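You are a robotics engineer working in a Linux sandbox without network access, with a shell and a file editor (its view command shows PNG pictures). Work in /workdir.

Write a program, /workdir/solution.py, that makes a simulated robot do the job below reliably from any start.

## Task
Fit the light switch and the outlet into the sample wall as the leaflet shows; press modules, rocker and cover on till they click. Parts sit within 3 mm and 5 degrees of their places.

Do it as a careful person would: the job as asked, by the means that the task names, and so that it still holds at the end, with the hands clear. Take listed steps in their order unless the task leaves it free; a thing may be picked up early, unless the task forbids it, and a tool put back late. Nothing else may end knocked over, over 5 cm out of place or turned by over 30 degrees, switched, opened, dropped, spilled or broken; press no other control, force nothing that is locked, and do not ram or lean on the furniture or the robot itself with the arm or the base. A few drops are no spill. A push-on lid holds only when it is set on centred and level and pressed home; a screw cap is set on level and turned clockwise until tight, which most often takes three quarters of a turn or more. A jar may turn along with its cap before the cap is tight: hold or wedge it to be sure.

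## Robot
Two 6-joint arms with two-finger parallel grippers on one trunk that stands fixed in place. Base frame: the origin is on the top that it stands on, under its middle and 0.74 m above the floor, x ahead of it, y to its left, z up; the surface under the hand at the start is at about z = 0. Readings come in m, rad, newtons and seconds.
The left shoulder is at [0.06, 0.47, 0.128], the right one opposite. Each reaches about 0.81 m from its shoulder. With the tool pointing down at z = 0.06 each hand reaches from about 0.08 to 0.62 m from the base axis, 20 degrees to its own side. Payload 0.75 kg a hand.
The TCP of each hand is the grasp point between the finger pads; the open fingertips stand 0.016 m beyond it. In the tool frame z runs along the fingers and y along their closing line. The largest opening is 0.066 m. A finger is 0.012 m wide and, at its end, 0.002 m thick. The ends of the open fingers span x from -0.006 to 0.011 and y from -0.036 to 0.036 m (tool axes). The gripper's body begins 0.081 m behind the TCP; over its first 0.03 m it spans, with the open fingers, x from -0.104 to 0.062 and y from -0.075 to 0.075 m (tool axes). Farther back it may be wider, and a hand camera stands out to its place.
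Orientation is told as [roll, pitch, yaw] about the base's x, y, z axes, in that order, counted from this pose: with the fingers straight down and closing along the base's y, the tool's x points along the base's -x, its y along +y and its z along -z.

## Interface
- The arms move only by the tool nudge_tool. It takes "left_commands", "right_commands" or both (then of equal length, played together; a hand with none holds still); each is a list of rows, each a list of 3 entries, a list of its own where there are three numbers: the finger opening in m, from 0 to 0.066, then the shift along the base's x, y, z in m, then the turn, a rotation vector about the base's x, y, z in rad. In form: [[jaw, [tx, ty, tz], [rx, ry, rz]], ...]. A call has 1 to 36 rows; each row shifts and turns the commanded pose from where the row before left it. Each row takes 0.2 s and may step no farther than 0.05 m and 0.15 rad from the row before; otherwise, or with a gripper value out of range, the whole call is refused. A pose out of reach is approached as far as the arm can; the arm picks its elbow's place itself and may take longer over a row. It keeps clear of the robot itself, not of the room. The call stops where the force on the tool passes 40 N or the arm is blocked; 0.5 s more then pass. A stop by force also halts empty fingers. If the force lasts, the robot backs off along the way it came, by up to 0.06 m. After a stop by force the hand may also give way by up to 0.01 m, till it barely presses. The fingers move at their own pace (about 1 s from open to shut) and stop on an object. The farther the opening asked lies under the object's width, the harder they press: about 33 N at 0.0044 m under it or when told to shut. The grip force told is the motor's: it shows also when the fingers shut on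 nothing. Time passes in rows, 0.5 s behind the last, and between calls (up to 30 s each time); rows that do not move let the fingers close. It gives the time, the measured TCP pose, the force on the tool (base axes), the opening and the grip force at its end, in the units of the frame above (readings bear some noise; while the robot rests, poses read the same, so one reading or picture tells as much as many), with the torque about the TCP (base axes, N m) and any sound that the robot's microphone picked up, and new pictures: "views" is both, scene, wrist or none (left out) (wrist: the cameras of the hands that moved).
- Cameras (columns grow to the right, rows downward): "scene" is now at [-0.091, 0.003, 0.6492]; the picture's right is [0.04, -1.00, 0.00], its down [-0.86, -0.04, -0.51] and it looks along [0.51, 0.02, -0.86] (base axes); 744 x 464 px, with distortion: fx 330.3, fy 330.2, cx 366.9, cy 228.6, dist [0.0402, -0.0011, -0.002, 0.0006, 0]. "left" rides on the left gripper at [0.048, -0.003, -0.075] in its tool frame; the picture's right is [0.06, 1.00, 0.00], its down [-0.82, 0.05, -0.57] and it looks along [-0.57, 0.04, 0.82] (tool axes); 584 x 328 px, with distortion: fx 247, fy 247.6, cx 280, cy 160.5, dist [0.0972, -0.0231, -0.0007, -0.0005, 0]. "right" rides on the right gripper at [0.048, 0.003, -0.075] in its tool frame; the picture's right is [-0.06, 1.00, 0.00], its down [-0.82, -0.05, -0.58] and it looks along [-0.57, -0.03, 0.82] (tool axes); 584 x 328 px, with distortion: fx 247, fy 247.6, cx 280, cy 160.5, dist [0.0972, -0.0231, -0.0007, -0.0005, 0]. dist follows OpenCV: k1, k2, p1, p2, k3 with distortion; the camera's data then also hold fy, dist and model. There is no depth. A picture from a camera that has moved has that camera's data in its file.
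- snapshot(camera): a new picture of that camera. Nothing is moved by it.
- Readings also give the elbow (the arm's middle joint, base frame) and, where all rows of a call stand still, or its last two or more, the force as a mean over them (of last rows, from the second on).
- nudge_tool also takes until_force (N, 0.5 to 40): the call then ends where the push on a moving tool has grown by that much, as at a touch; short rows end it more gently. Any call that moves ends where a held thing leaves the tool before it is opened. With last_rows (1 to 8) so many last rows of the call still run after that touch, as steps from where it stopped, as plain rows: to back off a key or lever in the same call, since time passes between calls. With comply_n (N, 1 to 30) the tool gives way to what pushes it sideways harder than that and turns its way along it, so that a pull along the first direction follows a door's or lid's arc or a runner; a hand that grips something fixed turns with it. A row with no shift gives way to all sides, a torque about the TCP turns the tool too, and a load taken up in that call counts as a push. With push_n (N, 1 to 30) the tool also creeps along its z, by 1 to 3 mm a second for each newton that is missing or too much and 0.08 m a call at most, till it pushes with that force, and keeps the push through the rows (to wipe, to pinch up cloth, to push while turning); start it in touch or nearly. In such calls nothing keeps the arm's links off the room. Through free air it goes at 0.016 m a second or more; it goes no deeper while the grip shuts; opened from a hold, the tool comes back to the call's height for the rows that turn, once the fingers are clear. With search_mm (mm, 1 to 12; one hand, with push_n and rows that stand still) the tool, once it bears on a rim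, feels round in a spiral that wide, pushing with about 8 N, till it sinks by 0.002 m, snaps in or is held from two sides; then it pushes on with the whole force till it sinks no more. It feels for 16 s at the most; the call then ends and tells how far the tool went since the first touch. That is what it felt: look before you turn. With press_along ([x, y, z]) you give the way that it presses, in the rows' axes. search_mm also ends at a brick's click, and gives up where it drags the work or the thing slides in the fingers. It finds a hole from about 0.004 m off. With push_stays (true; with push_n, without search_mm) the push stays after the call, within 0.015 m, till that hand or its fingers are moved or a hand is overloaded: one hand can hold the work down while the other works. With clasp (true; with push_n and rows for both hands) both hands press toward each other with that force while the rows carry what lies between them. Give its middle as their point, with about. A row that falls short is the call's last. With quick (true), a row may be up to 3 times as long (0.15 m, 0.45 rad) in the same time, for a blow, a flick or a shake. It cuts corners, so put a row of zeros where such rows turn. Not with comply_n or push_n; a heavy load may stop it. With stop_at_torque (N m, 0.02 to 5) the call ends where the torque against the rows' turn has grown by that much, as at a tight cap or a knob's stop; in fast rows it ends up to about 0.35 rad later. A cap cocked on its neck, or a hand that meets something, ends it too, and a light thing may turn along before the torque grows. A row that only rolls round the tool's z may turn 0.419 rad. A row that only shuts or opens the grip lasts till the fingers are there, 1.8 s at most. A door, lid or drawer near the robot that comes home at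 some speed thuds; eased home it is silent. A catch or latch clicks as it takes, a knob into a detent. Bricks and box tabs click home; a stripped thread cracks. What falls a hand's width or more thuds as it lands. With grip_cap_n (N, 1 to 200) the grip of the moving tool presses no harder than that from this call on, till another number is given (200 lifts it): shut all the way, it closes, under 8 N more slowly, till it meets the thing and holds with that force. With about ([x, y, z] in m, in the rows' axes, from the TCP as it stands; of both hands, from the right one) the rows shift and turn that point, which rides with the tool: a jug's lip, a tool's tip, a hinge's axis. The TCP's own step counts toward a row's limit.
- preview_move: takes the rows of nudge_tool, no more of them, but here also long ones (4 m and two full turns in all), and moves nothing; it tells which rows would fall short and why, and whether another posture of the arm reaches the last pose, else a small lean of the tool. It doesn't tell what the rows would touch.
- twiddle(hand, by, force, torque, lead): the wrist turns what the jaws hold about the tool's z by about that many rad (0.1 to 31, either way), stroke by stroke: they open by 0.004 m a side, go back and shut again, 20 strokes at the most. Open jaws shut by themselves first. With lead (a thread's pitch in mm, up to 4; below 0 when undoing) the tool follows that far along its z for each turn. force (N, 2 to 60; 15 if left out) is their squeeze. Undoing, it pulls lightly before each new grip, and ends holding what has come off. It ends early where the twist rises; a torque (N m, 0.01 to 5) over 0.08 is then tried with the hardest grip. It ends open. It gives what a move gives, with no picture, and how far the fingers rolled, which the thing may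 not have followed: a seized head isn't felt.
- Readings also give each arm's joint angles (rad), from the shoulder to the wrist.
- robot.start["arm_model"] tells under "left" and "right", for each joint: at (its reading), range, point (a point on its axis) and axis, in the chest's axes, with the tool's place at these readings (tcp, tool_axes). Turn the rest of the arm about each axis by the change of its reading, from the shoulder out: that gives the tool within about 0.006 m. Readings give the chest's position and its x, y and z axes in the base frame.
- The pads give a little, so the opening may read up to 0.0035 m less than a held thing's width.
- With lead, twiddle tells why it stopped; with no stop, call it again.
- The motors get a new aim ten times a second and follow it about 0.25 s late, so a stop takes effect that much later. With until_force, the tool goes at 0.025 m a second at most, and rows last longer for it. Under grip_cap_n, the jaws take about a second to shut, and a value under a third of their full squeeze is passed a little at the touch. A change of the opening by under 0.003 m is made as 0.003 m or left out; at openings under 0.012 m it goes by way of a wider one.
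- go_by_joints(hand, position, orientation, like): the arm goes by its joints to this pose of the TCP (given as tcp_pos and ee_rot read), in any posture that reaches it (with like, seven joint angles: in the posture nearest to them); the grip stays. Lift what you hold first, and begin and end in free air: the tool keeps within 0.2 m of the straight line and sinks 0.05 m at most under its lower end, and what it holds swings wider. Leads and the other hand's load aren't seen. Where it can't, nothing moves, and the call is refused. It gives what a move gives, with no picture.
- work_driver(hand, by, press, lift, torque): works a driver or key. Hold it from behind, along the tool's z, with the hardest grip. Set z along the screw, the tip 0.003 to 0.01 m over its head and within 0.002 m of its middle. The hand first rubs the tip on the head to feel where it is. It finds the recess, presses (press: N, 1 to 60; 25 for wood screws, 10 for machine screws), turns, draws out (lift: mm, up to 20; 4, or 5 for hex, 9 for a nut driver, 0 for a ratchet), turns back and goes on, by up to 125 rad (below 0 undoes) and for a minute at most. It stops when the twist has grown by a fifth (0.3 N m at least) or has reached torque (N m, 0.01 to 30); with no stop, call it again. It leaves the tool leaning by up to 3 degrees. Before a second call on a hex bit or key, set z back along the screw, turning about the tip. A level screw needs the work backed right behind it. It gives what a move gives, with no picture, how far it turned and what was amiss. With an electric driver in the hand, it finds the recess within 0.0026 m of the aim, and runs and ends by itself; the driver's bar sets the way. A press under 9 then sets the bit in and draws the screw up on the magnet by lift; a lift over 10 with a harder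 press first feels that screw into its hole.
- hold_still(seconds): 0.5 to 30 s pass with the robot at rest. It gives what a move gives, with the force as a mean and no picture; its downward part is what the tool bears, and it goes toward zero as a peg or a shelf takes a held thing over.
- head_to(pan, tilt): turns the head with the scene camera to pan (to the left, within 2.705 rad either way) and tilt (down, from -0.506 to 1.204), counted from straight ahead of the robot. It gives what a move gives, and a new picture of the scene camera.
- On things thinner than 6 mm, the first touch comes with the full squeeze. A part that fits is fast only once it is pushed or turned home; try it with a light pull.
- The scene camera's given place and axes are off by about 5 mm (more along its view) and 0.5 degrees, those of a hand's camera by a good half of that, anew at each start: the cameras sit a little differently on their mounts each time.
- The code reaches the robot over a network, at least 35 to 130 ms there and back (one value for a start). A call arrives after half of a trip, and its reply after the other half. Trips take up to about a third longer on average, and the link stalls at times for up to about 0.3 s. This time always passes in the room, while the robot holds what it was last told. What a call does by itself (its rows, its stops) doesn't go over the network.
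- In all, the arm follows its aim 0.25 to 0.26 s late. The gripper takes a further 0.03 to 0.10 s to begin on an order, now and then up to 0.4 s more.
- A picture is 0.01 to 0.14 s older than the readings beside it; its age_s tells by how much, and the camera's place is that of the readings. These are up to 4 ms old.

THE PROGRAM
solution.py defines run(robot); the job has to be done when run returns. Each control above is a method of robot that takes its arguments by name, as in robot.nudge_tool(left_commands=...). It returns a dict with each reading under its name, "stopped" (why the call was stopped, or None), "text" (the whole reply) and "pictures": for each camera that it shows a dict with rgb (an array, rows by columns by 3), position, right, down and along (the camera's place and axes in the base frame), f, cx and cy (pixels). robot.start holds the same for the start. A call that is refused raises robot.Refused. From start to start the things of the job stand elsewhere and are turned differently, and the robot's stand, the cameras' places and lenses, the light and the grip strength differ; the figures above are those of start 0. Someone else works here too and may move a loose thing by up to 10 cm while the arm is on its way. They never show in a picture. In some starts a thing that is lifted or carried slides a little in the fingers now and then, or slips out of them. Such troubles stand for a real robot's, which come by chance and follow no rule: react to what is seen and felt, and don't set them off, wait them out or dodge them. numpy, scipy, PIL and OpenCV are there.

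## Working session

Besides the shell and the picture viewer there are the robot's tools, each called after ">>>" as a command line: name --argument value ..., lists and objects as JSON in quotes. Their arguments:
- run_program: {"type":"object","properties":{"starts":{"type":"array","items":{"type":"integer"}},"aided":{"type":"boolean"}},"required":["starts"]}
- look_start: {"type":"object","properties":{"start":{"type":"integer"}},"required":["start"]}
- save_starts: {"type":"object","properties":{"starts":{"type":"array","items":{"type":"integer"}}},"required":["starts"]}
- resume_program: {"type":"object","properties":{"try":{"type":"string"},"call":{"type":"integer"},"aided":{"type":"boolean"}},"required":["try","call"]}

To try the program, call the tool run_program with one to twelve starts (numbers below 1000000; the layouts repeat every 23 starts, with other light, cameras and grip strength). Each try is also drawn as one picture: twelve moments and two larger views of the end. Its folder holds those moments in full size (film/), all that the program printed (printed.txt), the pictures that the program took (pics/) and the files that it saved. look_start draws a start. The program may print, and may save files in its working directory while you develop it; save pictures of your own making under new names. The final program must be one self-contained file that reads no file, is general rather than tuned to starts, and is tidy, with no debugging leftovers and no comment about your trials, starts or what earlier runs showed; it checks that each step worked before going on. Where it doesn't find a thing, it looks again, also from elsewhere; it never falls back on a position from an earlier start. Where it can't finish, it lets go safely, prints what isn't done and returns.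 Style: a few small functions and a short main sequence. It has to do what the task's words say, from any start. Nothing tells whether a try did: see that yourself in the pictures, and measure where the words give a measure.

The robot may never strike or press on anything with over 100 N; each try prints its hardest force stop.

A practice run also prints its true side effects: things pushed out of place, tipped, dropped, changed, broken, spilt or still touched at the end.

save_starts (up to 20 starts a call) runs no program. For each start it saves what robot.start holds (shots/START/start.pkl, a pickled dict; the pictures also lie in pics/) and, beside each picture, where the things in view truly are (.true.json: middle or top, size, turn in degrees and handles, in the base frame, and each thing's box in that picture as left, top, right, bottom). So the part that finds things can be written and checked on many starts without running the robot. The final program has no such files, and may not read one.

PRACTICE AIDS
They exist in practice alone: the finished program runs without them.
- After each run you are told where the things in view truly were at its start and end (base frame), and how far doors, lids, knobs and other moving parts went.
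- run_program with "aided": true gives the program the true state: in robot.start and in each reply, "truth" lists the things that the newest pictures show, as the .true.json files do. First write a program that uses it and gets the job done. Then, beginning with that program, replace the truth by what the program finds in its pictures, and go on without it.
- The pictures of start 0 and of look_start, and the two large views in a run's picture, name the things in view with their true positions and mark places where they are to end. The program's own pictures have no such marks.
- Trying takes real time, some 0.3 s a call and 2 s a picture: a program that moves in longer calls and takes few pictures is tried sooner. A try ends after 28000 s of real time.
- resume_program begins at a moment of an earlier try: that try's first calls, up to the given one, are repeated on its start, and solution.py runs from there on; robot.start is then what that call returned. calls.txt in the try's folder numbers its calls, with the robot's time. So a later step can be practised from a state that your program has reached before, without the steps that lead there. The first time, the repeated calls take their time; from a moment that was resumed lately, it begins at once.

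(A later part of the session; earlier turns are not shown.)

View /workdir/dev/a.png

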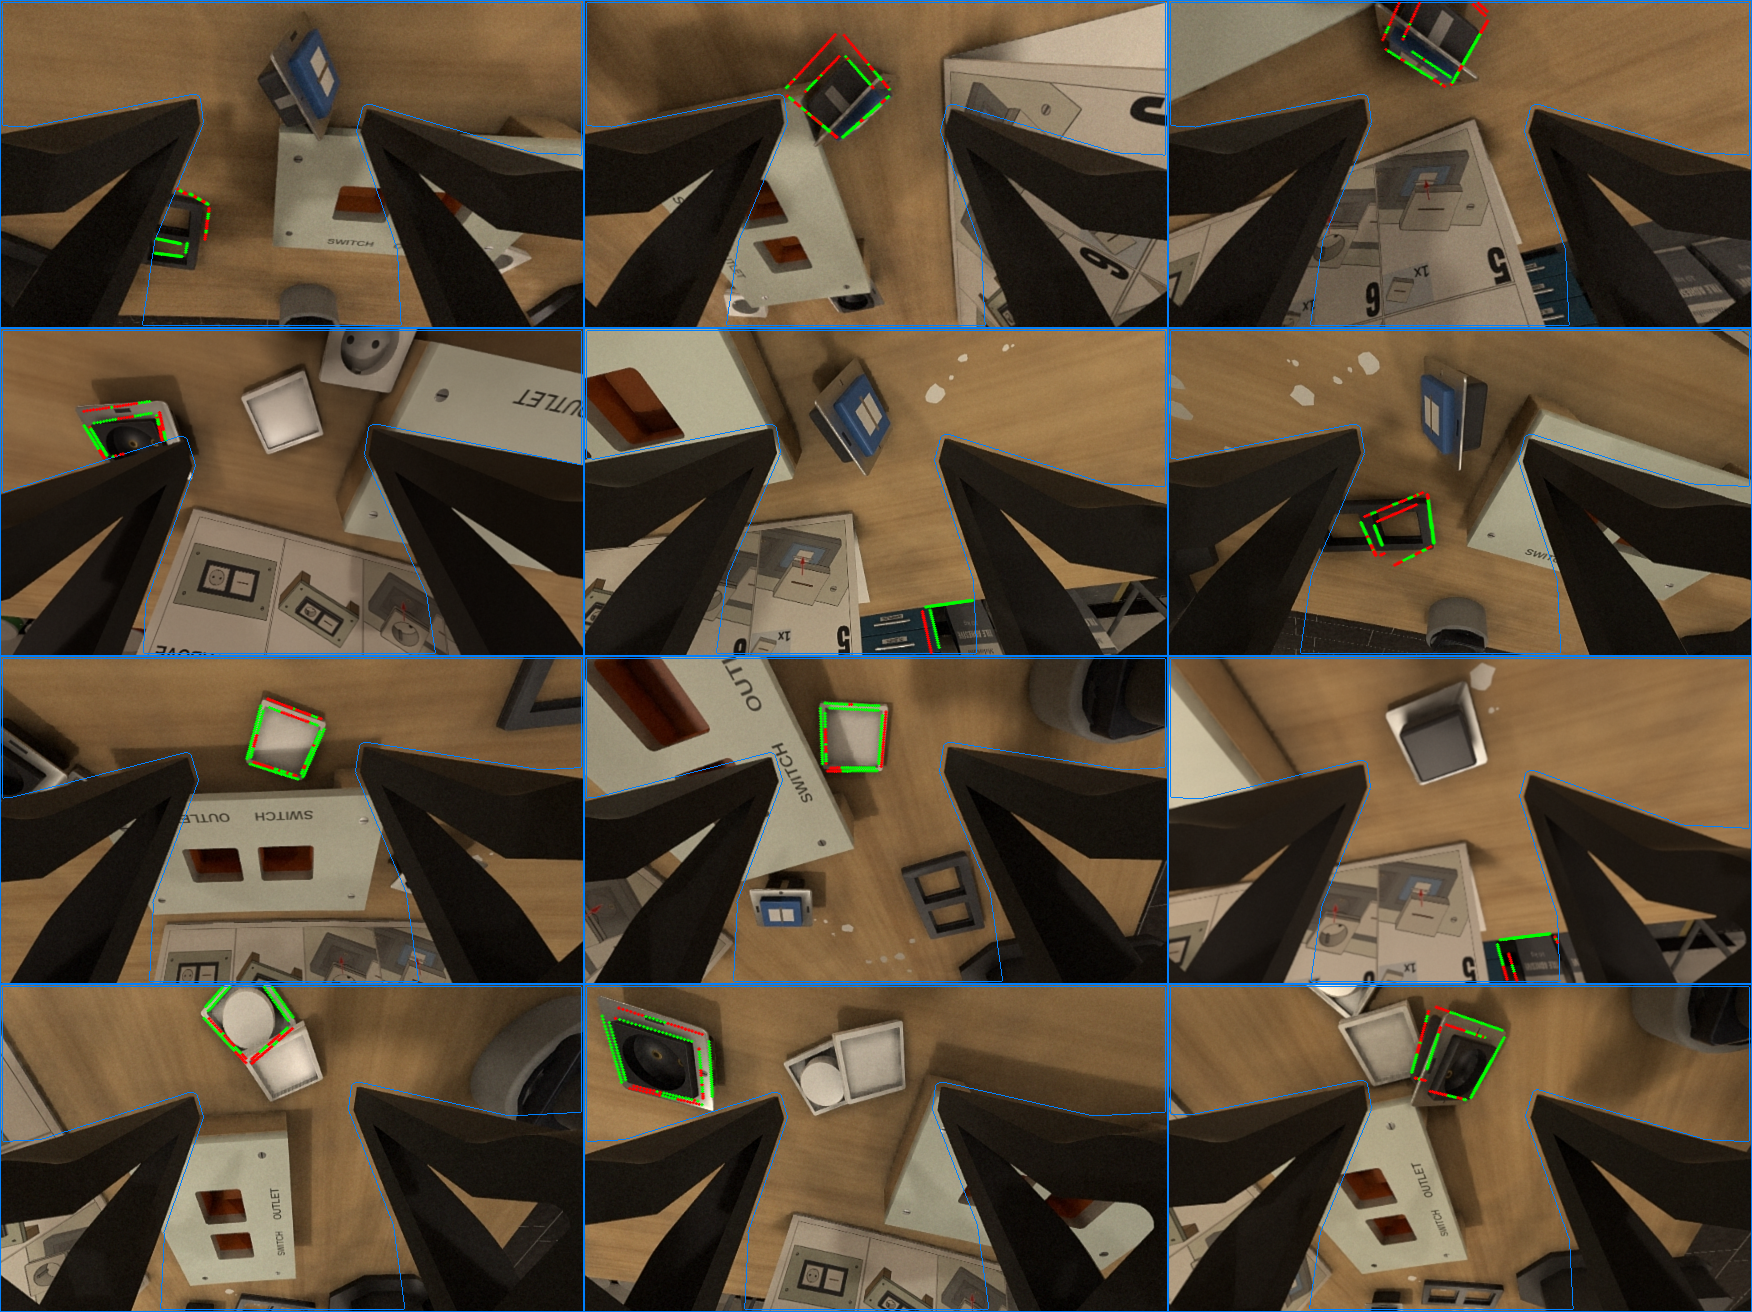

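```bash
cd /workdir && wc -l src/*.py && cat src/a_geom.py
```

```text
  274 src/a_geom.py
  267 src/b_vision.py
  242 src/c_hand.py
  166 src/d_bench.py
  418 src/e_steps.py
 1367 total
"""Fit the light switch and the outlet into the sample wall, in the leaflet's order.

The scene camera finds the things roughly. All fine work is steered by the hand
cameras: outlines of the wall and the parts are fitted to each picture, so a part
is lined up with its seat whatever the arm's own readings say.
Poses are 4 x 4 matrices in metres; the shapes below are given in millimetres.
"""
from contextlib import suppress
from dataclasses import dataclass, replace
from itertools import product, takewhile

import cv2
import numpy as np
from numpy.linalg import inv, norm
from scipy.spatial.transform import Rotation

MM, DEG, QUARTER = 1e-3, np.pi / 180, np.pi / 2


class Trouble(Exception):
    """A step did not work out and has to be tried afresh."""


class Stopped(Trouble):
    """The robot ended a move early."""


# ---------------------------------------------------------------- poses

def pose(position=(0, 0, 0), yaw=0.0, turn=None):
    T = np.eye(4)
    T[:3, 3] = position
    T[:3, :3] = Rotation.from_rotvec((0, 0, yaw) if turn is None else turn).as_matrix()
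    return T


def up(height):
    return pose((0, 0, height))


def apply(T, points):
    return points @ T[:3, :3].T + T[:3, 3]


def turn_of(T):
    return Rotation.from_matrix(T[:3, :3]).as_rotvec()


def yaw_of(T):
    return np.arctan2(T[1, 0] - T[0, 1], T[0, 0] + T[1, 1])


def tilt_of(T):
    return np.arccos(min(T[2, 2], 1.0))


def wrap(angle, period=2 * np.pi):
    return (angle + period / 2) % period - period / 2


def levelled(T, height):
    return pose((T[0, 3], T[1, 3], height), yaw_of(T))


def difference(a, b):
    """Shift and turn, in base axes, that lead from pose a to pose b."""
    return np.r_[b[:3, 3] - a[:3, 3], turn_of(b @ inv(a))]


def displaced(T, change):
    """Pose T after a shift and a turn in base axes."""
    return pose(T[:3, 3] + change[:3], turn=change[3:]) @ pose(turn=turn_of(T))


# ---------------------------------------------------------------- shapes
# An edge point is a row: place, direction (the inside lies to its left), the range
# of slants at which it shows (above 0: seen from its outside), and how the inside
# differs from the outside in brightness and blueness.

ALWAYS, FACING, AVERTED = (-99, 99), (0, 99), (-99, 0)
BLUER, WARMER, DARKER, BRIGHTER, RED, BRASS = (0, 1), (0, -1), (-1, 0), (1, 0), (-1, -0.5), (0.5, -0.5)


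def line(a, b, contrast, shows=ALWAYS, step=2.0):
    a, b = np.array(a, float), np.array(b, float)
    count = max(int(norm(b - a) / step), 1)
    places = a + np.outer((np.arange(count) + 0.5) / count, b - a)
    return np.c_[places * MM, np.tile([*(b - a) / norm(b - a), *shows, *contrast], (count, 1))]


def rectangle(half, z, contrast, shows=ALWAYS, at=(0, 0), corner=3.0, step=2.0):
    (w, h), (x, y), c = half, at, corner
    sides = [(c - w, -h, w - c, -h), (w, c - h, w, h - c), (w - c, h, c - w, h), (-w, h - c, -w, c - h)]
    return np.vstack([line((x + x0, y + y0, z), (x + x1, y + y1, z), contrast, shows, step)
                      for x0, y0, x1, y1 in sides])


def slab(half, bottom, top, contrast, **options):
    """Outline of a block: the lower edges of its near sides, the upper of its far ones."""
    return np.vstack([rectangle(half, bottom, contrast, FACING, **options),
                      rectangle(half, top, contrast, AVERTED, **options)])


def trough(half, top, valley, contrast, shows):
    """Outline of a square top that dips to a valley along x."""
    h, near_top = half, top - (top - valley) * 3 / half
    sides = [((3 - h, -h, top), (h - 3, -h, top)), ((h, 3 - h, near_top), (h, 0, valley)),
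             ((h, 0, valley), (h, h - 3, near_top))]
    return np.vstack([line(*np.multiply(ends, (s, s, 1)), contrast, shows) for s in (1, -1) for ends in sides])


def circle(radius, z, contrast, at=(0, 0), count=12):
    angles = np.arange(count) * 2 * np.pi / count
    c, s = np.cos(angles), np.sin(angles)
    return np.c_[(at[0] + radius * c) * MM, (at[1] + radius * s) * MM, np.full(count, z * MM),
                 -s, c, np.tile([0, *ALWAYS, *contrast], (count, 1))]


def block(half, bottom, top, at=(0, 0)):
    return np.array([[at[0] - half[0], at[1] - half[1], bottom], [at[0] + half[0], at[1] + half[1], top]]) * MM


def box_area(w, h, x0=0):
    """Area of a box, or of the two boxes at -x0 and x0."""
    return lambda x, y: (abs(abs(x) - x0) < w) & (abs(y) < h)


def band_area(w, h, width):
    return lambda x, y: box_area(w + width, h + width)(x, y) & ~box_area(w, h)(x, y)


def ring(outer, inner, bottom, top):
    """Blocks round an oblong well."""
    (w, h), (x, y) = np.subtract(outer, inner) / 2, np.add(outer, inner) / 2
    bars = [bar for side in (1, -1) for bar in (((outer[0], h), (0, side * y)), ((w, outer[1]), (side * x, 0)))]
    return [block(half, bottom, top, at) for half, at in bars]


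@dataclass(eq=False)
class Thing:
    """Its x runs along the wall's long side when it is fitted; z = 0 is its foot."""
    name: str
    half: tuple             # half length and width
    top: float              # height
    rim: list               # edges against the background, with their contrast on wood
    marks: list             # edges within it
    blocks: list            # its body
    patches: list           # (colour, area) as seen from above
    foot: list = ()         # more rim edges, which vanish once it is fitted
    key: list = ()          # edges that tell its x from its y
    grip_z: float = 0       # height of the fingertips on it
    grip_widths: tuple = ()  # width between the fingers along its y and its x, 0 if unfit
    seat: tuple = ()        # place of its foot on the wall
    entry: float = 0        # height over the seat at which it meets the opening's rim
    hover: float = 0        # height over the seat at which it is lined up
    lean: tuple = (0, 0)    # its slope along x and y, in degrees, that lets one corner enter first
    push: float = 0         # steps of force, in N, that slide that corner up against the opening's sides
    depth: float = 0        # how far past the rim it goes while it is held
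    room: float = 11        # how far the fingers may open beside it in its seat
    press_at: tuple = ()    # opening and height of the fingertips that press it till it clicks
    back: "Thing" = None    # the same thing upside down

    @property
    def faces(self):
        return (self, self.back) if self.back else (self,)

    @property
    def turns(self):
        """The turns about its middle that leave its outline the same, but may be told apart."""
        return (0, QUARTER) if self.key else (0,)

    def edges(self, on_wood=True):
        rim = np.vstack([*self.rim, *self.foot])
        rim[:, 8:] *= on_wood
        return np.vstack([rim, *self.marks, *self.key])


WALL_HEIGHT = 0.0525
BAYS = ((-35.5, 0), (35.5, 0))
LETTERING = (
    [line((x + s * 0.95, -58 - s * 2.5, 0), (x + s * 0.95, -58 + s * 2.5, 0), DARKER, step=1.6)
     for x in (-38.65, -32.95, -18.25, -12.25, 21.8, 27.5, 33.15, 38.65, 46.25, 56.75) for s in (-1, 1)]
    + [line((x + 3, -53.6, 0), (x - 3, -53.6, 0), DARKER, step=1.2) for x in (-32.9, 33.1, 48.7, 56.7)])
SLOTS = [rectangle((6, 1.4), 27.7, DARKER, at=(0, y), corner=0.5) for y in (-30.1, 30.1)]
MODULE_BACK = Thing(
    "module's back", (35, 35), 36,
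    rim=[slab((35, 35), 8.3, 9, BLUER, corner=4)], marks=[], key=[slab((25, 22), 9, 36, DARKER)],
    blocks=[block((35, 35), 8.3, 9), block((25, 22), 9, 36)], patches=[("dark", box_area(21, 18))],
    grip_z=21, grip_widths=(44, 0))
ROCKER_BACK = Thing(
    "rocker's back", (27.5, 27.5), 11,
    rim=[slab((27.5, 27.5), 1, 11, BLUER)], marks=[], key=[rectangle((24.6, 24.6), 11, DARKER)],
    blocks=[block((27.5, 27.5), 0, 11)], patches=[("neutral", box_area(26, 26))], grip_z=2.5, grip_widths=(55, 55))
COVER_BACK = Thing(
    "cover's back", (27.5, 27.5), 20,
    rim=[slab((27.5, 27.5), 0, 9.2, BLUER)], marks=[rectangle((24.6, 24.6), 9.2, DARKER)],
    key=[circle(19.8, 20, BRIGHTER, count=40)], blocks=[block((27.5, 27.5), 0, 9.2), block((16, 16), 0, 20)],
    patches=[("pale", box_area(14, 14))], grip_z=2, grip_widths=(55, 55))
MODULE = dict(half=(35, 35), top=36, rim=[slab((35, 35), 27, 27.7, BLUER, corner=4)], back=MODULE_BACK,
              grip_z=28.4, grip_widths=(46, 48), entry=26, hover=31, depth=4)

WALL = Thing(
    "wall", (120, 75), 0,
    rim=[slab((119.8, 74.9), -12.5, 0, BLUER, step=4)],
    marks=[*[rectangle((26.4, 23.4), 0, RED, at=bay, corner=5) for bay in BAYS], *LETTERING,
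           *[circle(3.8, 0, DARKER, (x, y)) for x in (-103.1, 103.1) for y in (-50, 50)]],
    blocks=[block((120, 75), -WALL_HEIGHT / MM, 0)],
    patches=[("pale", band_area(68, 30, 42)), ("red", box_area(22, 16, 35.5)), ("wood", band_area(126, 81, 10))])
SWITCH = Thing(
    "switch module", **MODULE, seat=(-35.5, 0, -26.1), press_at=(2, 36),
    marks=[slab((23.9, 23), 27.7, 34.6, BLUER)], key=[rectangle((11.1, 14.1), 36, WARMER, corner=2), *SLOTS],
    blocks=[block((35, 35), 26.5, 27.7), block((24, 23), 0, 35)],
    patches=[("blue", band_area(14, 14, 8)), ("neutral", band_area(25, 25, 7)), ("wood", band_area(40, 40, 8))])
OUTLET = Thing(
    "outlet module", **MODULE, seat=(35.5, 0, -26.1), press_at=(2, 19.8),
    marks=[slab((24, 23), 27.7, 35.1, DARKER)],
    key=[*[circle(3.5, 19.8, BRASS, (x, 0), 16) for x in (-9.5, 9.5)], *SLOTS],
    blocks=[*ring((35, 35), 23, 26.5, 27.7), *ring((24, 23), 17.5, 0, 35)],
    patches=[("dark", box_area(21, 21)), ("neutral", band_area(25, 25, 7)), ("wood", band_area(40, 40, 8))])
FRAME = Thing(
    "frame", (76, 40.5), 10.5,
    rim=[slab((76, 40.4), 0, 10.2, BLUER, corner=5, step=3)],
    foot=[rectangle(half, z, WARMER, shows, at=bay) for bay in BAYS for half, z, shows in
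          (((24.5, 23.5), 0, AVERTED), ((24.5, 23.5), 2.1, FACING), ((27.9, 27.9), 10.5, (0.65, 99)))],
    marks=[rectangle((27.9, 27.9), 10.5, DARKER, (-99, 0.2), at=bay) for bay in BAYS],
    blocks=[*ring((76, 40.5), (63.5, 28), 0, 10.5), block((7.5, 28), 0, 10.5),
            *ring((64, 28), (60, 23.5), 0, 2.6), block((11, 28), 0, 2.6)],
    patches=[("neutral", band_area(65, 30, 9)), ("neutral", box_area(6, 28)), ("wood", box_area(18, 18, 35.5)),
             ("wood", band_area(84, 48, 8))],
    grip_z=4.8, grip_widths=(0, 15), seat=(0, 0, 1.8), entry=7.1, hover=14.5, lean=(0.8, 2), push=0.7,
    depth=4, room=4)
ROCKER = Thing(
    "rocker", (27.5, 27.5), 11,
    rim=[trough(27.5, 11, 9.05, BLUER, AVERTED)], foot=[rectangle((27.5, 27.5), 0, BLUER, FACING)],
    marks=[trough(27.5, 11, 9.05, BRIGHTER, (0.4, 99))],
    key=[rectangle((15.1, 0.8), 9.6, RED, corner=0.5)], blocks=[block((27.5, 27.5), 0, 9.5)],
    patches=[("pale", box_area(15, 15)), ("pale", band_area(17, 17, 8)), ("wood", band_area(33, 33, 8))],
    grip_z=4.5, grip_widths=(55, 55), seat=(-35.5, 0, 4), entry=8.3, hover=16, lean=(-3, -3), push=1.2,
    depth=2, press_at=(20, 11), back=ROCKER_BACK)
COVER = Thing(
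    "cover", (27.5, 27.5), 20,
    rim=[rectangle((27.5, 27.5), 20, BLUER, AVERTED)], foot=[rectangle((27.3, 27.3), 10.8, BLUER, FACING)],
    marks=[rectangle((27.5, 27.5), 20, BRIGHTER, (0.4, 99)), circle(19.1, 20, DARKER, count=40)],
    key=[circle(2.5, 2, DARKER, (x, 0), 10) for x in (-9.5, 9.5)],
    blocks=[*ring((27.5, 27.5), 18.5, 11, 20), block((17, 17), 0, 1)],
    patches=[("grey", box_area(12, 12)), ("pale", band_area(19, 19, 7)), ("wood", band_area(33, 33, 8))],
    grip_z=13.5, grip_widths=(55, 55), seat=(35.5, 0, -6), entry=7.3, hover=20, depth=1.5, press_at=(44, 20),
    back=COVER_BACK)
PARTS = (SWITCH, OUTLET, FRAME, ROCKER, COVER)


def wall_with(parts):
    """The wall with these parts in their seats, as one thing."""
    marks, blocks = list(WALL.marks), []
    for part in parts:
        covered = FRAME in parts and part in (SWITCH, OUTLET)
        edges = np.vstack(part.key) if covered else replace(part, foot=()).edges(on_wood=False)
        marks.append(edges + np.r_[part.seat, np.zeros(7)] * MM)
        blocks += [corners + np.array(part.seat) * MM for corners in part.blocks]
    return replace(WALL, marks=marks, blocks=blocks)


def finger_edges(opening):
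    """Outline of the fingertips from the hand camera; x points away from the camera."""
    edges = []
    for side in (1, -1):
        y = opening / MM / 2
        for ends, step in ((((-3.5, y, 0), (3.5, y, 0)), 0.5),
                           (((5.7, y + 0.2, 2), (15.6, y + 2.9, 30)), 2),
                           (((-9.55, y + 10.6, 22), (-5.4, y + 2.4, 2)), 1.5)):
            a, b = (np.array(ends) * (1, side, 1))[::side]
            edges.append(line(a, b, DARKER, step=step))
    return np.vstack(edges)
```

```bash
cd /workdir && cat src/b_vision.py
```

```text
# ---------------------------------------------------------------- seeing

def tones(colours):
    """Brightness and blueness on a log scale, which shadows and colour casts only shift."""
    c = np.maximum(colours, 0) + 8
    return np.stack([np.log(c.mean(-1)), np.log(c[..., 2] / c[..., 0])], -1)


def hidden(points, eye, blocks, margin):
    """Which points have one of the blocks, grown by a margin, between them and the eye."""
    result = np.zeros(len(points), bool)
    ray = eye - points + 1e-9
    for low, high in blocks:
        a, b = (low - (margin, margin, 0) - points) / ray, (high + margin - points) / ray
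        result |= np.maximum(a, b).min(1) > np.maximum(np.minimum(a, b).max(1), 0.004)
    return result


def camera_pose(picture):
    T = pose(picture["position"])
    axes = np.transpose([picture["right"], picture["down"], picture["along"]])
    T[:3, :3] = Rotation.from_matrix(axes).as_matrix()
    return T


class View:
    """A picture with its camera; `blind` marks pixels that must not be trusted."""

    def __init__(self, picture, camera=None):
        self.pose = camera_pose(picture) if camera is None else camera
        self.image = cv2.GaussianBlur(picture["rgb"].astype(np.float32), (0, 0), 0.7)
        self.focus = np.array([picture["f"], picture.get("fy", picture["f"])])
        self.centre = np.array([picture["cx"], picture["cy"]])
        self.lens = picture.get("dist", np.zeros(5))
        self.size = np.array(self.image.shape[1::-1])
        self.blind = np.ones(self.image.shape[:2], np.uint8)
        self.blind[3:-3, 3:-3] = 0

    def pixels(self, T, points):
        """Pixels of points that are given in the frame T."""
        p = apply(inv(self.pose) @ T, points)
        x, y = (p[..., i] / np.maximum(p[..., 2], 1e-3) for i in (0, 1))
        k1, k2, p1, p2, k3 = self.lens
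        r = np.minimum(x * x + y * y, 2.5)
        gain = 1 + r * (k1 + r * (k2 + r * k3))
        return self.centre + self.focus * np.stack([x * gain + 2 * p1 * x * y + p2 * (r + 2 * x * x),
                                                    y * gain + 2 * p2 * x * y + p1 * (r + 2 * y * y)], -1)

    def lookup(self, layer, pixels):
        index = np.clip(pixels + 0.5, 0, self.size - 1).astype(int)
        return layer[index[..., 1], index[..., 0]]

    def colours(self, pixels):
        grid = pixels.astype(np.float32)
        return cv2.remap(self.image, grid[..., 0], grid[..., 1], cv2.INTER_CUBIC, borderMode=cv2.BORDER_REPLICATE)

    def ignore(self, T, corners, margin=4):
        """Distrust the pixels of the convex body with these corners."""
        hull = cv2.convexHull(np.clip(self.pixels(T, corners), -4000, 4000).astype(np.int32))
        cv2.fillPoly(self.blind, [hull], 1)
        cv2.polylines(self.blind, [hull], True, 1, 2 * margin)

    def outline(self, T, edges):
        """Pixels of edge points, with the directions along and out of the edge."""
        at = self.pixels(T, edges[:, :3])
        along = self.pixels(T, edges[:, :3] + 1e-4 * edges[:, 3:6]) - at
        along /= norm(along, axis=1, keepdims=True) + 1e-12
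        return at, along, np.c_[-along[:, 1], along[:, 0]]

    def visible(self, T, edges, blocks=(), cover=None):
        """Which edge points should show; `cover` is a (thing, pose) that may hide them."""
        points, eye = edges[:, :3], (inv(T) @ self.pose)[:3, 3]
        slant = np.cross(eye - points, edges[:, 3:6])[:, 2] / (eye - points)[:, 2]
        seen = (edges[:, 6] <= slant) & (slant <= edges[:, 7]) & ~hidden(points, eye, blocks, -0.6 * MM)
        if cover:
            into = inv(cover[1])
            seen &= ~hidden(apply(into @ T, points), (into @ self.pose)[:3, 3], cover[0].blocks, 1.5 * MM)
        return seen & (self.lookup(self.blind, self.pixels(T, points)) == 0)


def contrast_of(step, edges):
    """How well steps of tone agree with the contrast that each edge should have."""
    return np.where(edges[..., 8:].any(-1), (step * edges[..., 8:]).sum(-1), 0.8 * norm(step, axis=-1))


def match_edges(view, T, edges, reach):
    """For each edge point, the step of the right contrast within `reach` pixels of it."""
    at, along, out = view.outline(T, edges)
    offsets = np.arange(-reach - 2, reach + 2.01, 0.5)
    across = at[:, None] + out[:, None] * offsets[:, None]
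    profile = np.mean([view.colours(across + k * along[:, None]) for k in (-1, 0, 1)], 0)
    slope = norm(profile[:, 4:-2] - profile[:, 2:-4], axis=2)
    before, here, after = slope[:, :-2], slope[:, 1:-1], slope[:, 2:]
    tone = tones(profile)
    contrast = contrast_of(tone[:, :-8] - tone[:, 8:], edges[:, None])
    offsets = offsets[4:-4]
    score = np.minimum(contrast, 0.6) * np.sqrt(here) * np.exp(-(offsets / reach) ** 2)
    score *= (here >= before) & (here > after) & (here > 2.5) & (contrast > 0.12)
    best = np.arange(len(edges)), score.argmax(1)
    bend = np.minimum(before[best] - 2 * here[best] + after[best], -1e-6)
    offset = offsets[best[1]] + 0.25 * (before[best] - after[best]) / bend
    return at + out * offset[:, None], out, score[best] > 0


@dataclass
class Fit:
    pose: np.ndarray
    seen: np.ndarray        # edge points that should show
    found: np.ndarray       # those that do, within a pixel
    spread: np.ndarray      # uncertainty of the shift and the turn

    def share_of(self, points, least):
        """Share of these edge points that are found, counting on at least so many to show."""
        return self.found[points].sum() / max(self.seen[points].sum(), least)

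    @property
    def share(self):
        return self.share_of(slice(None), 30)


def fit_edges(view, edges, guess, doubt, blocks=(), cover=None, reaches=(6, 4, 2.5, 2), pivot=0.0):
    """Refine a pose until the edges lie on the picture's; `doubt` is the guess's, in mm and degrees."""
    stiffness = np.diag(1 / (np.array(doubt) * np.repeat([MM, DEG], 3)) ** 2)
    centre, T = up(pivot), guess
    found, normal = np.zeros(len(edges), bool), stiffness

    def moved(change):
        return T @ centre @ pose(change[:3], turn=change[3:]) @ inv(centre)

    for reach in reaches:
        seen = view.visible(T, edges, blocks, cover)
        if not seen.any():
            break
        target, out, matched = match_edges(view, T, edges[seen], reach)
        index, target, out = np.flatnonzero(seen)[matched], target[matched], out[matched]

        def miss(place):
            return ((view.pixels(place, edges[index, :3]) - target) * out).sum(1)

        for narrowing in (1, 1.5, 2, 2.5):
            error = miss(T)
            slopes = np.transpose([miss(moved(d)) - error for d in np.eye(6) * 1e-5]) / 1e-5
            scale = max(0.4 * reach / narrowing, 0.4)
            weight = (2 * scale * (1 + (error / scale) ** 2)) ** -2.0
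            drift = difference(np.eye(4), inv(guess @ centre) @ T @ centre)
            normal = slopes.T @ (slopes * weight[:, None]) + stiffness
            T = moved(-np.linalg.solve(normal, slopes.T @ (weight * error) + stiffness @ drift))
        found[:] = False
        found[index] = abs(miss(T)) < 1
    return Fit(T, seen, found & seen, np.sqrt(np.diag(inv(normal))))


def search_edges(view, edges, guess, span, rise, turn=0, count=1):
    """The few distinct poses on a grid round the guess at which the edges have the most contrast."""
    edges = edges[::len(edges) // 120 + 1]
    tone = cv2.GaussianBlur(tones(view.image), (0, 0), 1.5)
    steps = [np.arange(-(reach // 2), reach // 2 + 1) * 2 * MM for reach in (span, span, rise)]
    shifts = np.stack(np.meshgrid(*steps), -1).reshape(-1, 3)
    turned = [guess @ pose(yaw=yaw * 2 * DEG) for yaw in range(-(turn // 2), turn // 2 + 1)]
    scores = []
    for T in turned:
        out = 3.5 * view.outline(T, edges)[2]
        at = view.pixels(T, edges[:, :3] + shifts[:, None])
        contrast = contrast_of(view.lookup(tone, at - out) - view.lookup(tone, at + out), edges)
        scores.append((np.clip(contrast, -0.1, 0.5) * (view.lookup(view.blind, at) == 0)).sum(1))
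    scores, best = np.array(scores), []
    for _ in range(count):
        k, i = np.unravel_index(scores.argmax(), scores.shape)
        best.append(turned[k] @ pose(shifts[i]))
        scores[:, norm(shifts - shifts[i], axis=1) < 3.5 * MM] = -np.inf
    return best


def track(view, thing, guess, doubt=(4, 4, 4, 2, 2, 3), span=0, rise=0, turn=6, cover=None, on_wood=True):
    """Fit a thing near its guessed pose; if that fails, search over `span` and `rise` mm and `turn` degrees."""
    edges = thing.edges(on_wood)

    def fit(start):
        return fit_edges(view, edges, start, doubt, thing.blocks, cover, pivot=thing.top * MM)

    fits = [fit(guess)]
    if span and fits[0].share < 0.9:
        shown = edges[view.visible(guess, edges, thing.blocks, cover)]
        fits += map(fit, search_edges(view, shown, guess, span, rise, turn, count=4) if len(shown) else [])
    best = max(fits, key=lambda f: f.share + 0.05 * (f is fits[0]))
    return max(best, fit(best.pose), key=lambda f: f.share) if best.share < 0.9 else best


CELL = 0.0025
TABLE = np.stack(np.meshgrid(np.arange(-0.12, 0.62, CELL), np.arange(-0.64, 0.64, CELL), [0.0]), -1)[:, :, 0]


def colour_maps(view, at):
    """How much each of these pixels is of each kind of colour, judged against the table's wood."""
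    known = view.lookup(view.blind, at) == 0
    colours = np.maximum(view.colours(np.clip(at, -1, view.size)), 0)
    tone = np.dstack([tones(colours), np.log(colours + 8) @ (-0.5, 1, -0.5)])
    warm = known & (abs(tone[..., 1] + 0.72) < 0.27) & (tone[..., 0] > 4)
    bright, blue, green = np.moveaxis(tone - (np.median(tone[warm], 0) if warm.any() else 0), -1, 0)

    def above(value, limit, blur):
        return np.clip((value - limit) / blur + 0.5, 0, 1) * known

    neutral = above(blue, 0.22, 0.2)
    plain = neutral * above(-blue, -0.68, 0.15)
    return {"wood": above(-abs(blue), -0.22, 0.2), "red": above(-blue, 0.3, 0.2), "blue": above(blue, 0.66, 0.2),
            "neutral": neutral, "pale": plain * above(bright, 0.1, 0.25), "grey": plain * above(-bright, -0.25, 0.2),
            "dark": above(-bright, 0.15, 0.25) * above(blue, 0.12, 0.2) * above(-blue, -0.72, 0.15),
            "plaster": plain * above(green, -0.038, 0.02)}


def spot(view, thing, base=0.0, allowed=True):
    """Best place for a thing's colour patches in a picture, as (score, pose)."""
    maps = colour_maps(view, view.pixels(up(base + 0.85 * thing.top * MM), TABLE))
    reach = np.ceil((np.hypot(*thing.half) + 22) * MM / CELL)
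    x, y = np.meshgrid(*[np.arange(-reach, reach + 1) * CELL / MM] * 2)
    yaws = np.arange(-135, -44, 3) if thing is WALL else np.arange(0, 180, 5) if thing is FRAME else np.arange(0, 90, 6)
    best = (0.0, None)
    for yaw in yaws * DEG:
        score = np.ones(TABLE.shape[:2]) * allowed
        for colour, area in thing.patches:
            inside = area(x * np.cos(yaw) + y * np.sin(yaw), y * np.cos(yaw) - x * np.sin(yaw))
            score *= cv2.filter2D(maps[colour].astype(np.float32), -1, inside / np.float32(inside.sum()),
                                  borderType=cv2.BORDER_CONSTANT)
        if score.max() > best[0]:
            best = (score.max(), up(base) @ pose(TABLE.reshape(-1, 3)[score.argmax()], yaw))
    return best



def hunt(view, thing):
    """Poses on the table or the wall, however tilted, that suit a thing's colours and edges best."""
    random = np.random.default_rng(0)
    maps = colour_maps(view, np.dstack(np.meshgrid(*map(np.arange, view.size))))
    spots = np.c_[random.uniform(-1, 1, (2000, 2)) * thing.half, np.full(2000, 0.9 * thing.top)]
    patches = [(maps[colour] * (1 - maps["plaster"]), spots[area(*spots.T[:2])][:20] * MM)
               for colour, area in thing.patches if colour != "wood"]
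    tone = cv2.GaussianBlur(tones(view.image), (0, 0), 1.5)
    edges = random.permutation(thing.edges(on_wood=False))[:80]
    inside, outside = (edges[:, :3] + np.cross(edges[:, 3:6], (0, 0, side * MM)) for side in (-1.6, 1.6))
    top, eye = np.array((0, 0, thing.top * MM)), view.pose[:3, 3]

    def judge(cloud):
        """Scores of guesses; each is the place of the thing's top, its tilt and its yaw."""
        turns = Rotation.from_rotvec(cloud[:, 3:] * (1, 1, 0)) * Rotation.from_rotvec(cloud[:, 3:] * (0, 0, 1))

        def sample(layer, points):
            return view.lookup(layer, view.pixels(up(0), (points - top) @ turns.inv().as_matrix() + cloud[:, None, :3]))

        sight = turns.inv().apply(eye - cloud[:, :3])
        contrast = contrast_of(sample(tone, inside) - sample(tone, outside), edges)
        return (np.clip(contrast, 0, 0.3).mean(1) * np.prod([sample(*patch).mean(1) for patch in patches], 0)
                * (sight[:, 2] > 0.45 * norm(sight, axis=1)) * (abs(cloud[:, 2] - 0.05) < 0.055))

    places = random.uniform(-1, 1, (400000, 3)) * (0.2, 0.2, 0.045) + (*(eye + 0.2 * view.pose[:3, 2])[:2], 0.05)
    weights = view.lookup(cv2.GaussianBlur(patches[0][0], (0, 0), 10) * (view.blind == 0), view.pixels(up(0), places)) + 1e-9
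    tilts = random.normal(size=(40000, 2)) * random.choice([10 * DEG, 50 * DEG], (40000, 1))
    cloud = np.c_[random.choice(places, 40000, p=weights / weights.sum()), tilts, random.uniform(0, np.pi, 40000)]
    for keep, spread in zip(np.geomspace(400, 24, 12).astype(int), np.geomspace(1.2, 0.2, 12)):
        cloud = cloud[np.argsort(-judge(cloud))]
        distinct = np.unique(cloud // (0.012, 0.012, 1, 20 * DEG, 20 * DEG, 99), axis=0, return_index=True)[1]
        cloud = cloud[np.sort(distinct)[:keep], None]
        steps = random.normal(size=(len(cloud), 24, 6)) * spread * np.repeat((4 * MM, 6 * DEG), 3)
        cloud = np.hstack([cloud, cloud + steps])
        cloud = cloud[np.arange(len(cloud)), judge(cloud.reshape(-1, 6)).reshape(len(cloud), -1).argmax(1)]
    return [pose(guess[:3], turn=(*guess[3:5], 0)) @ pose(-top, guess[5]) for guess in cloud]
```

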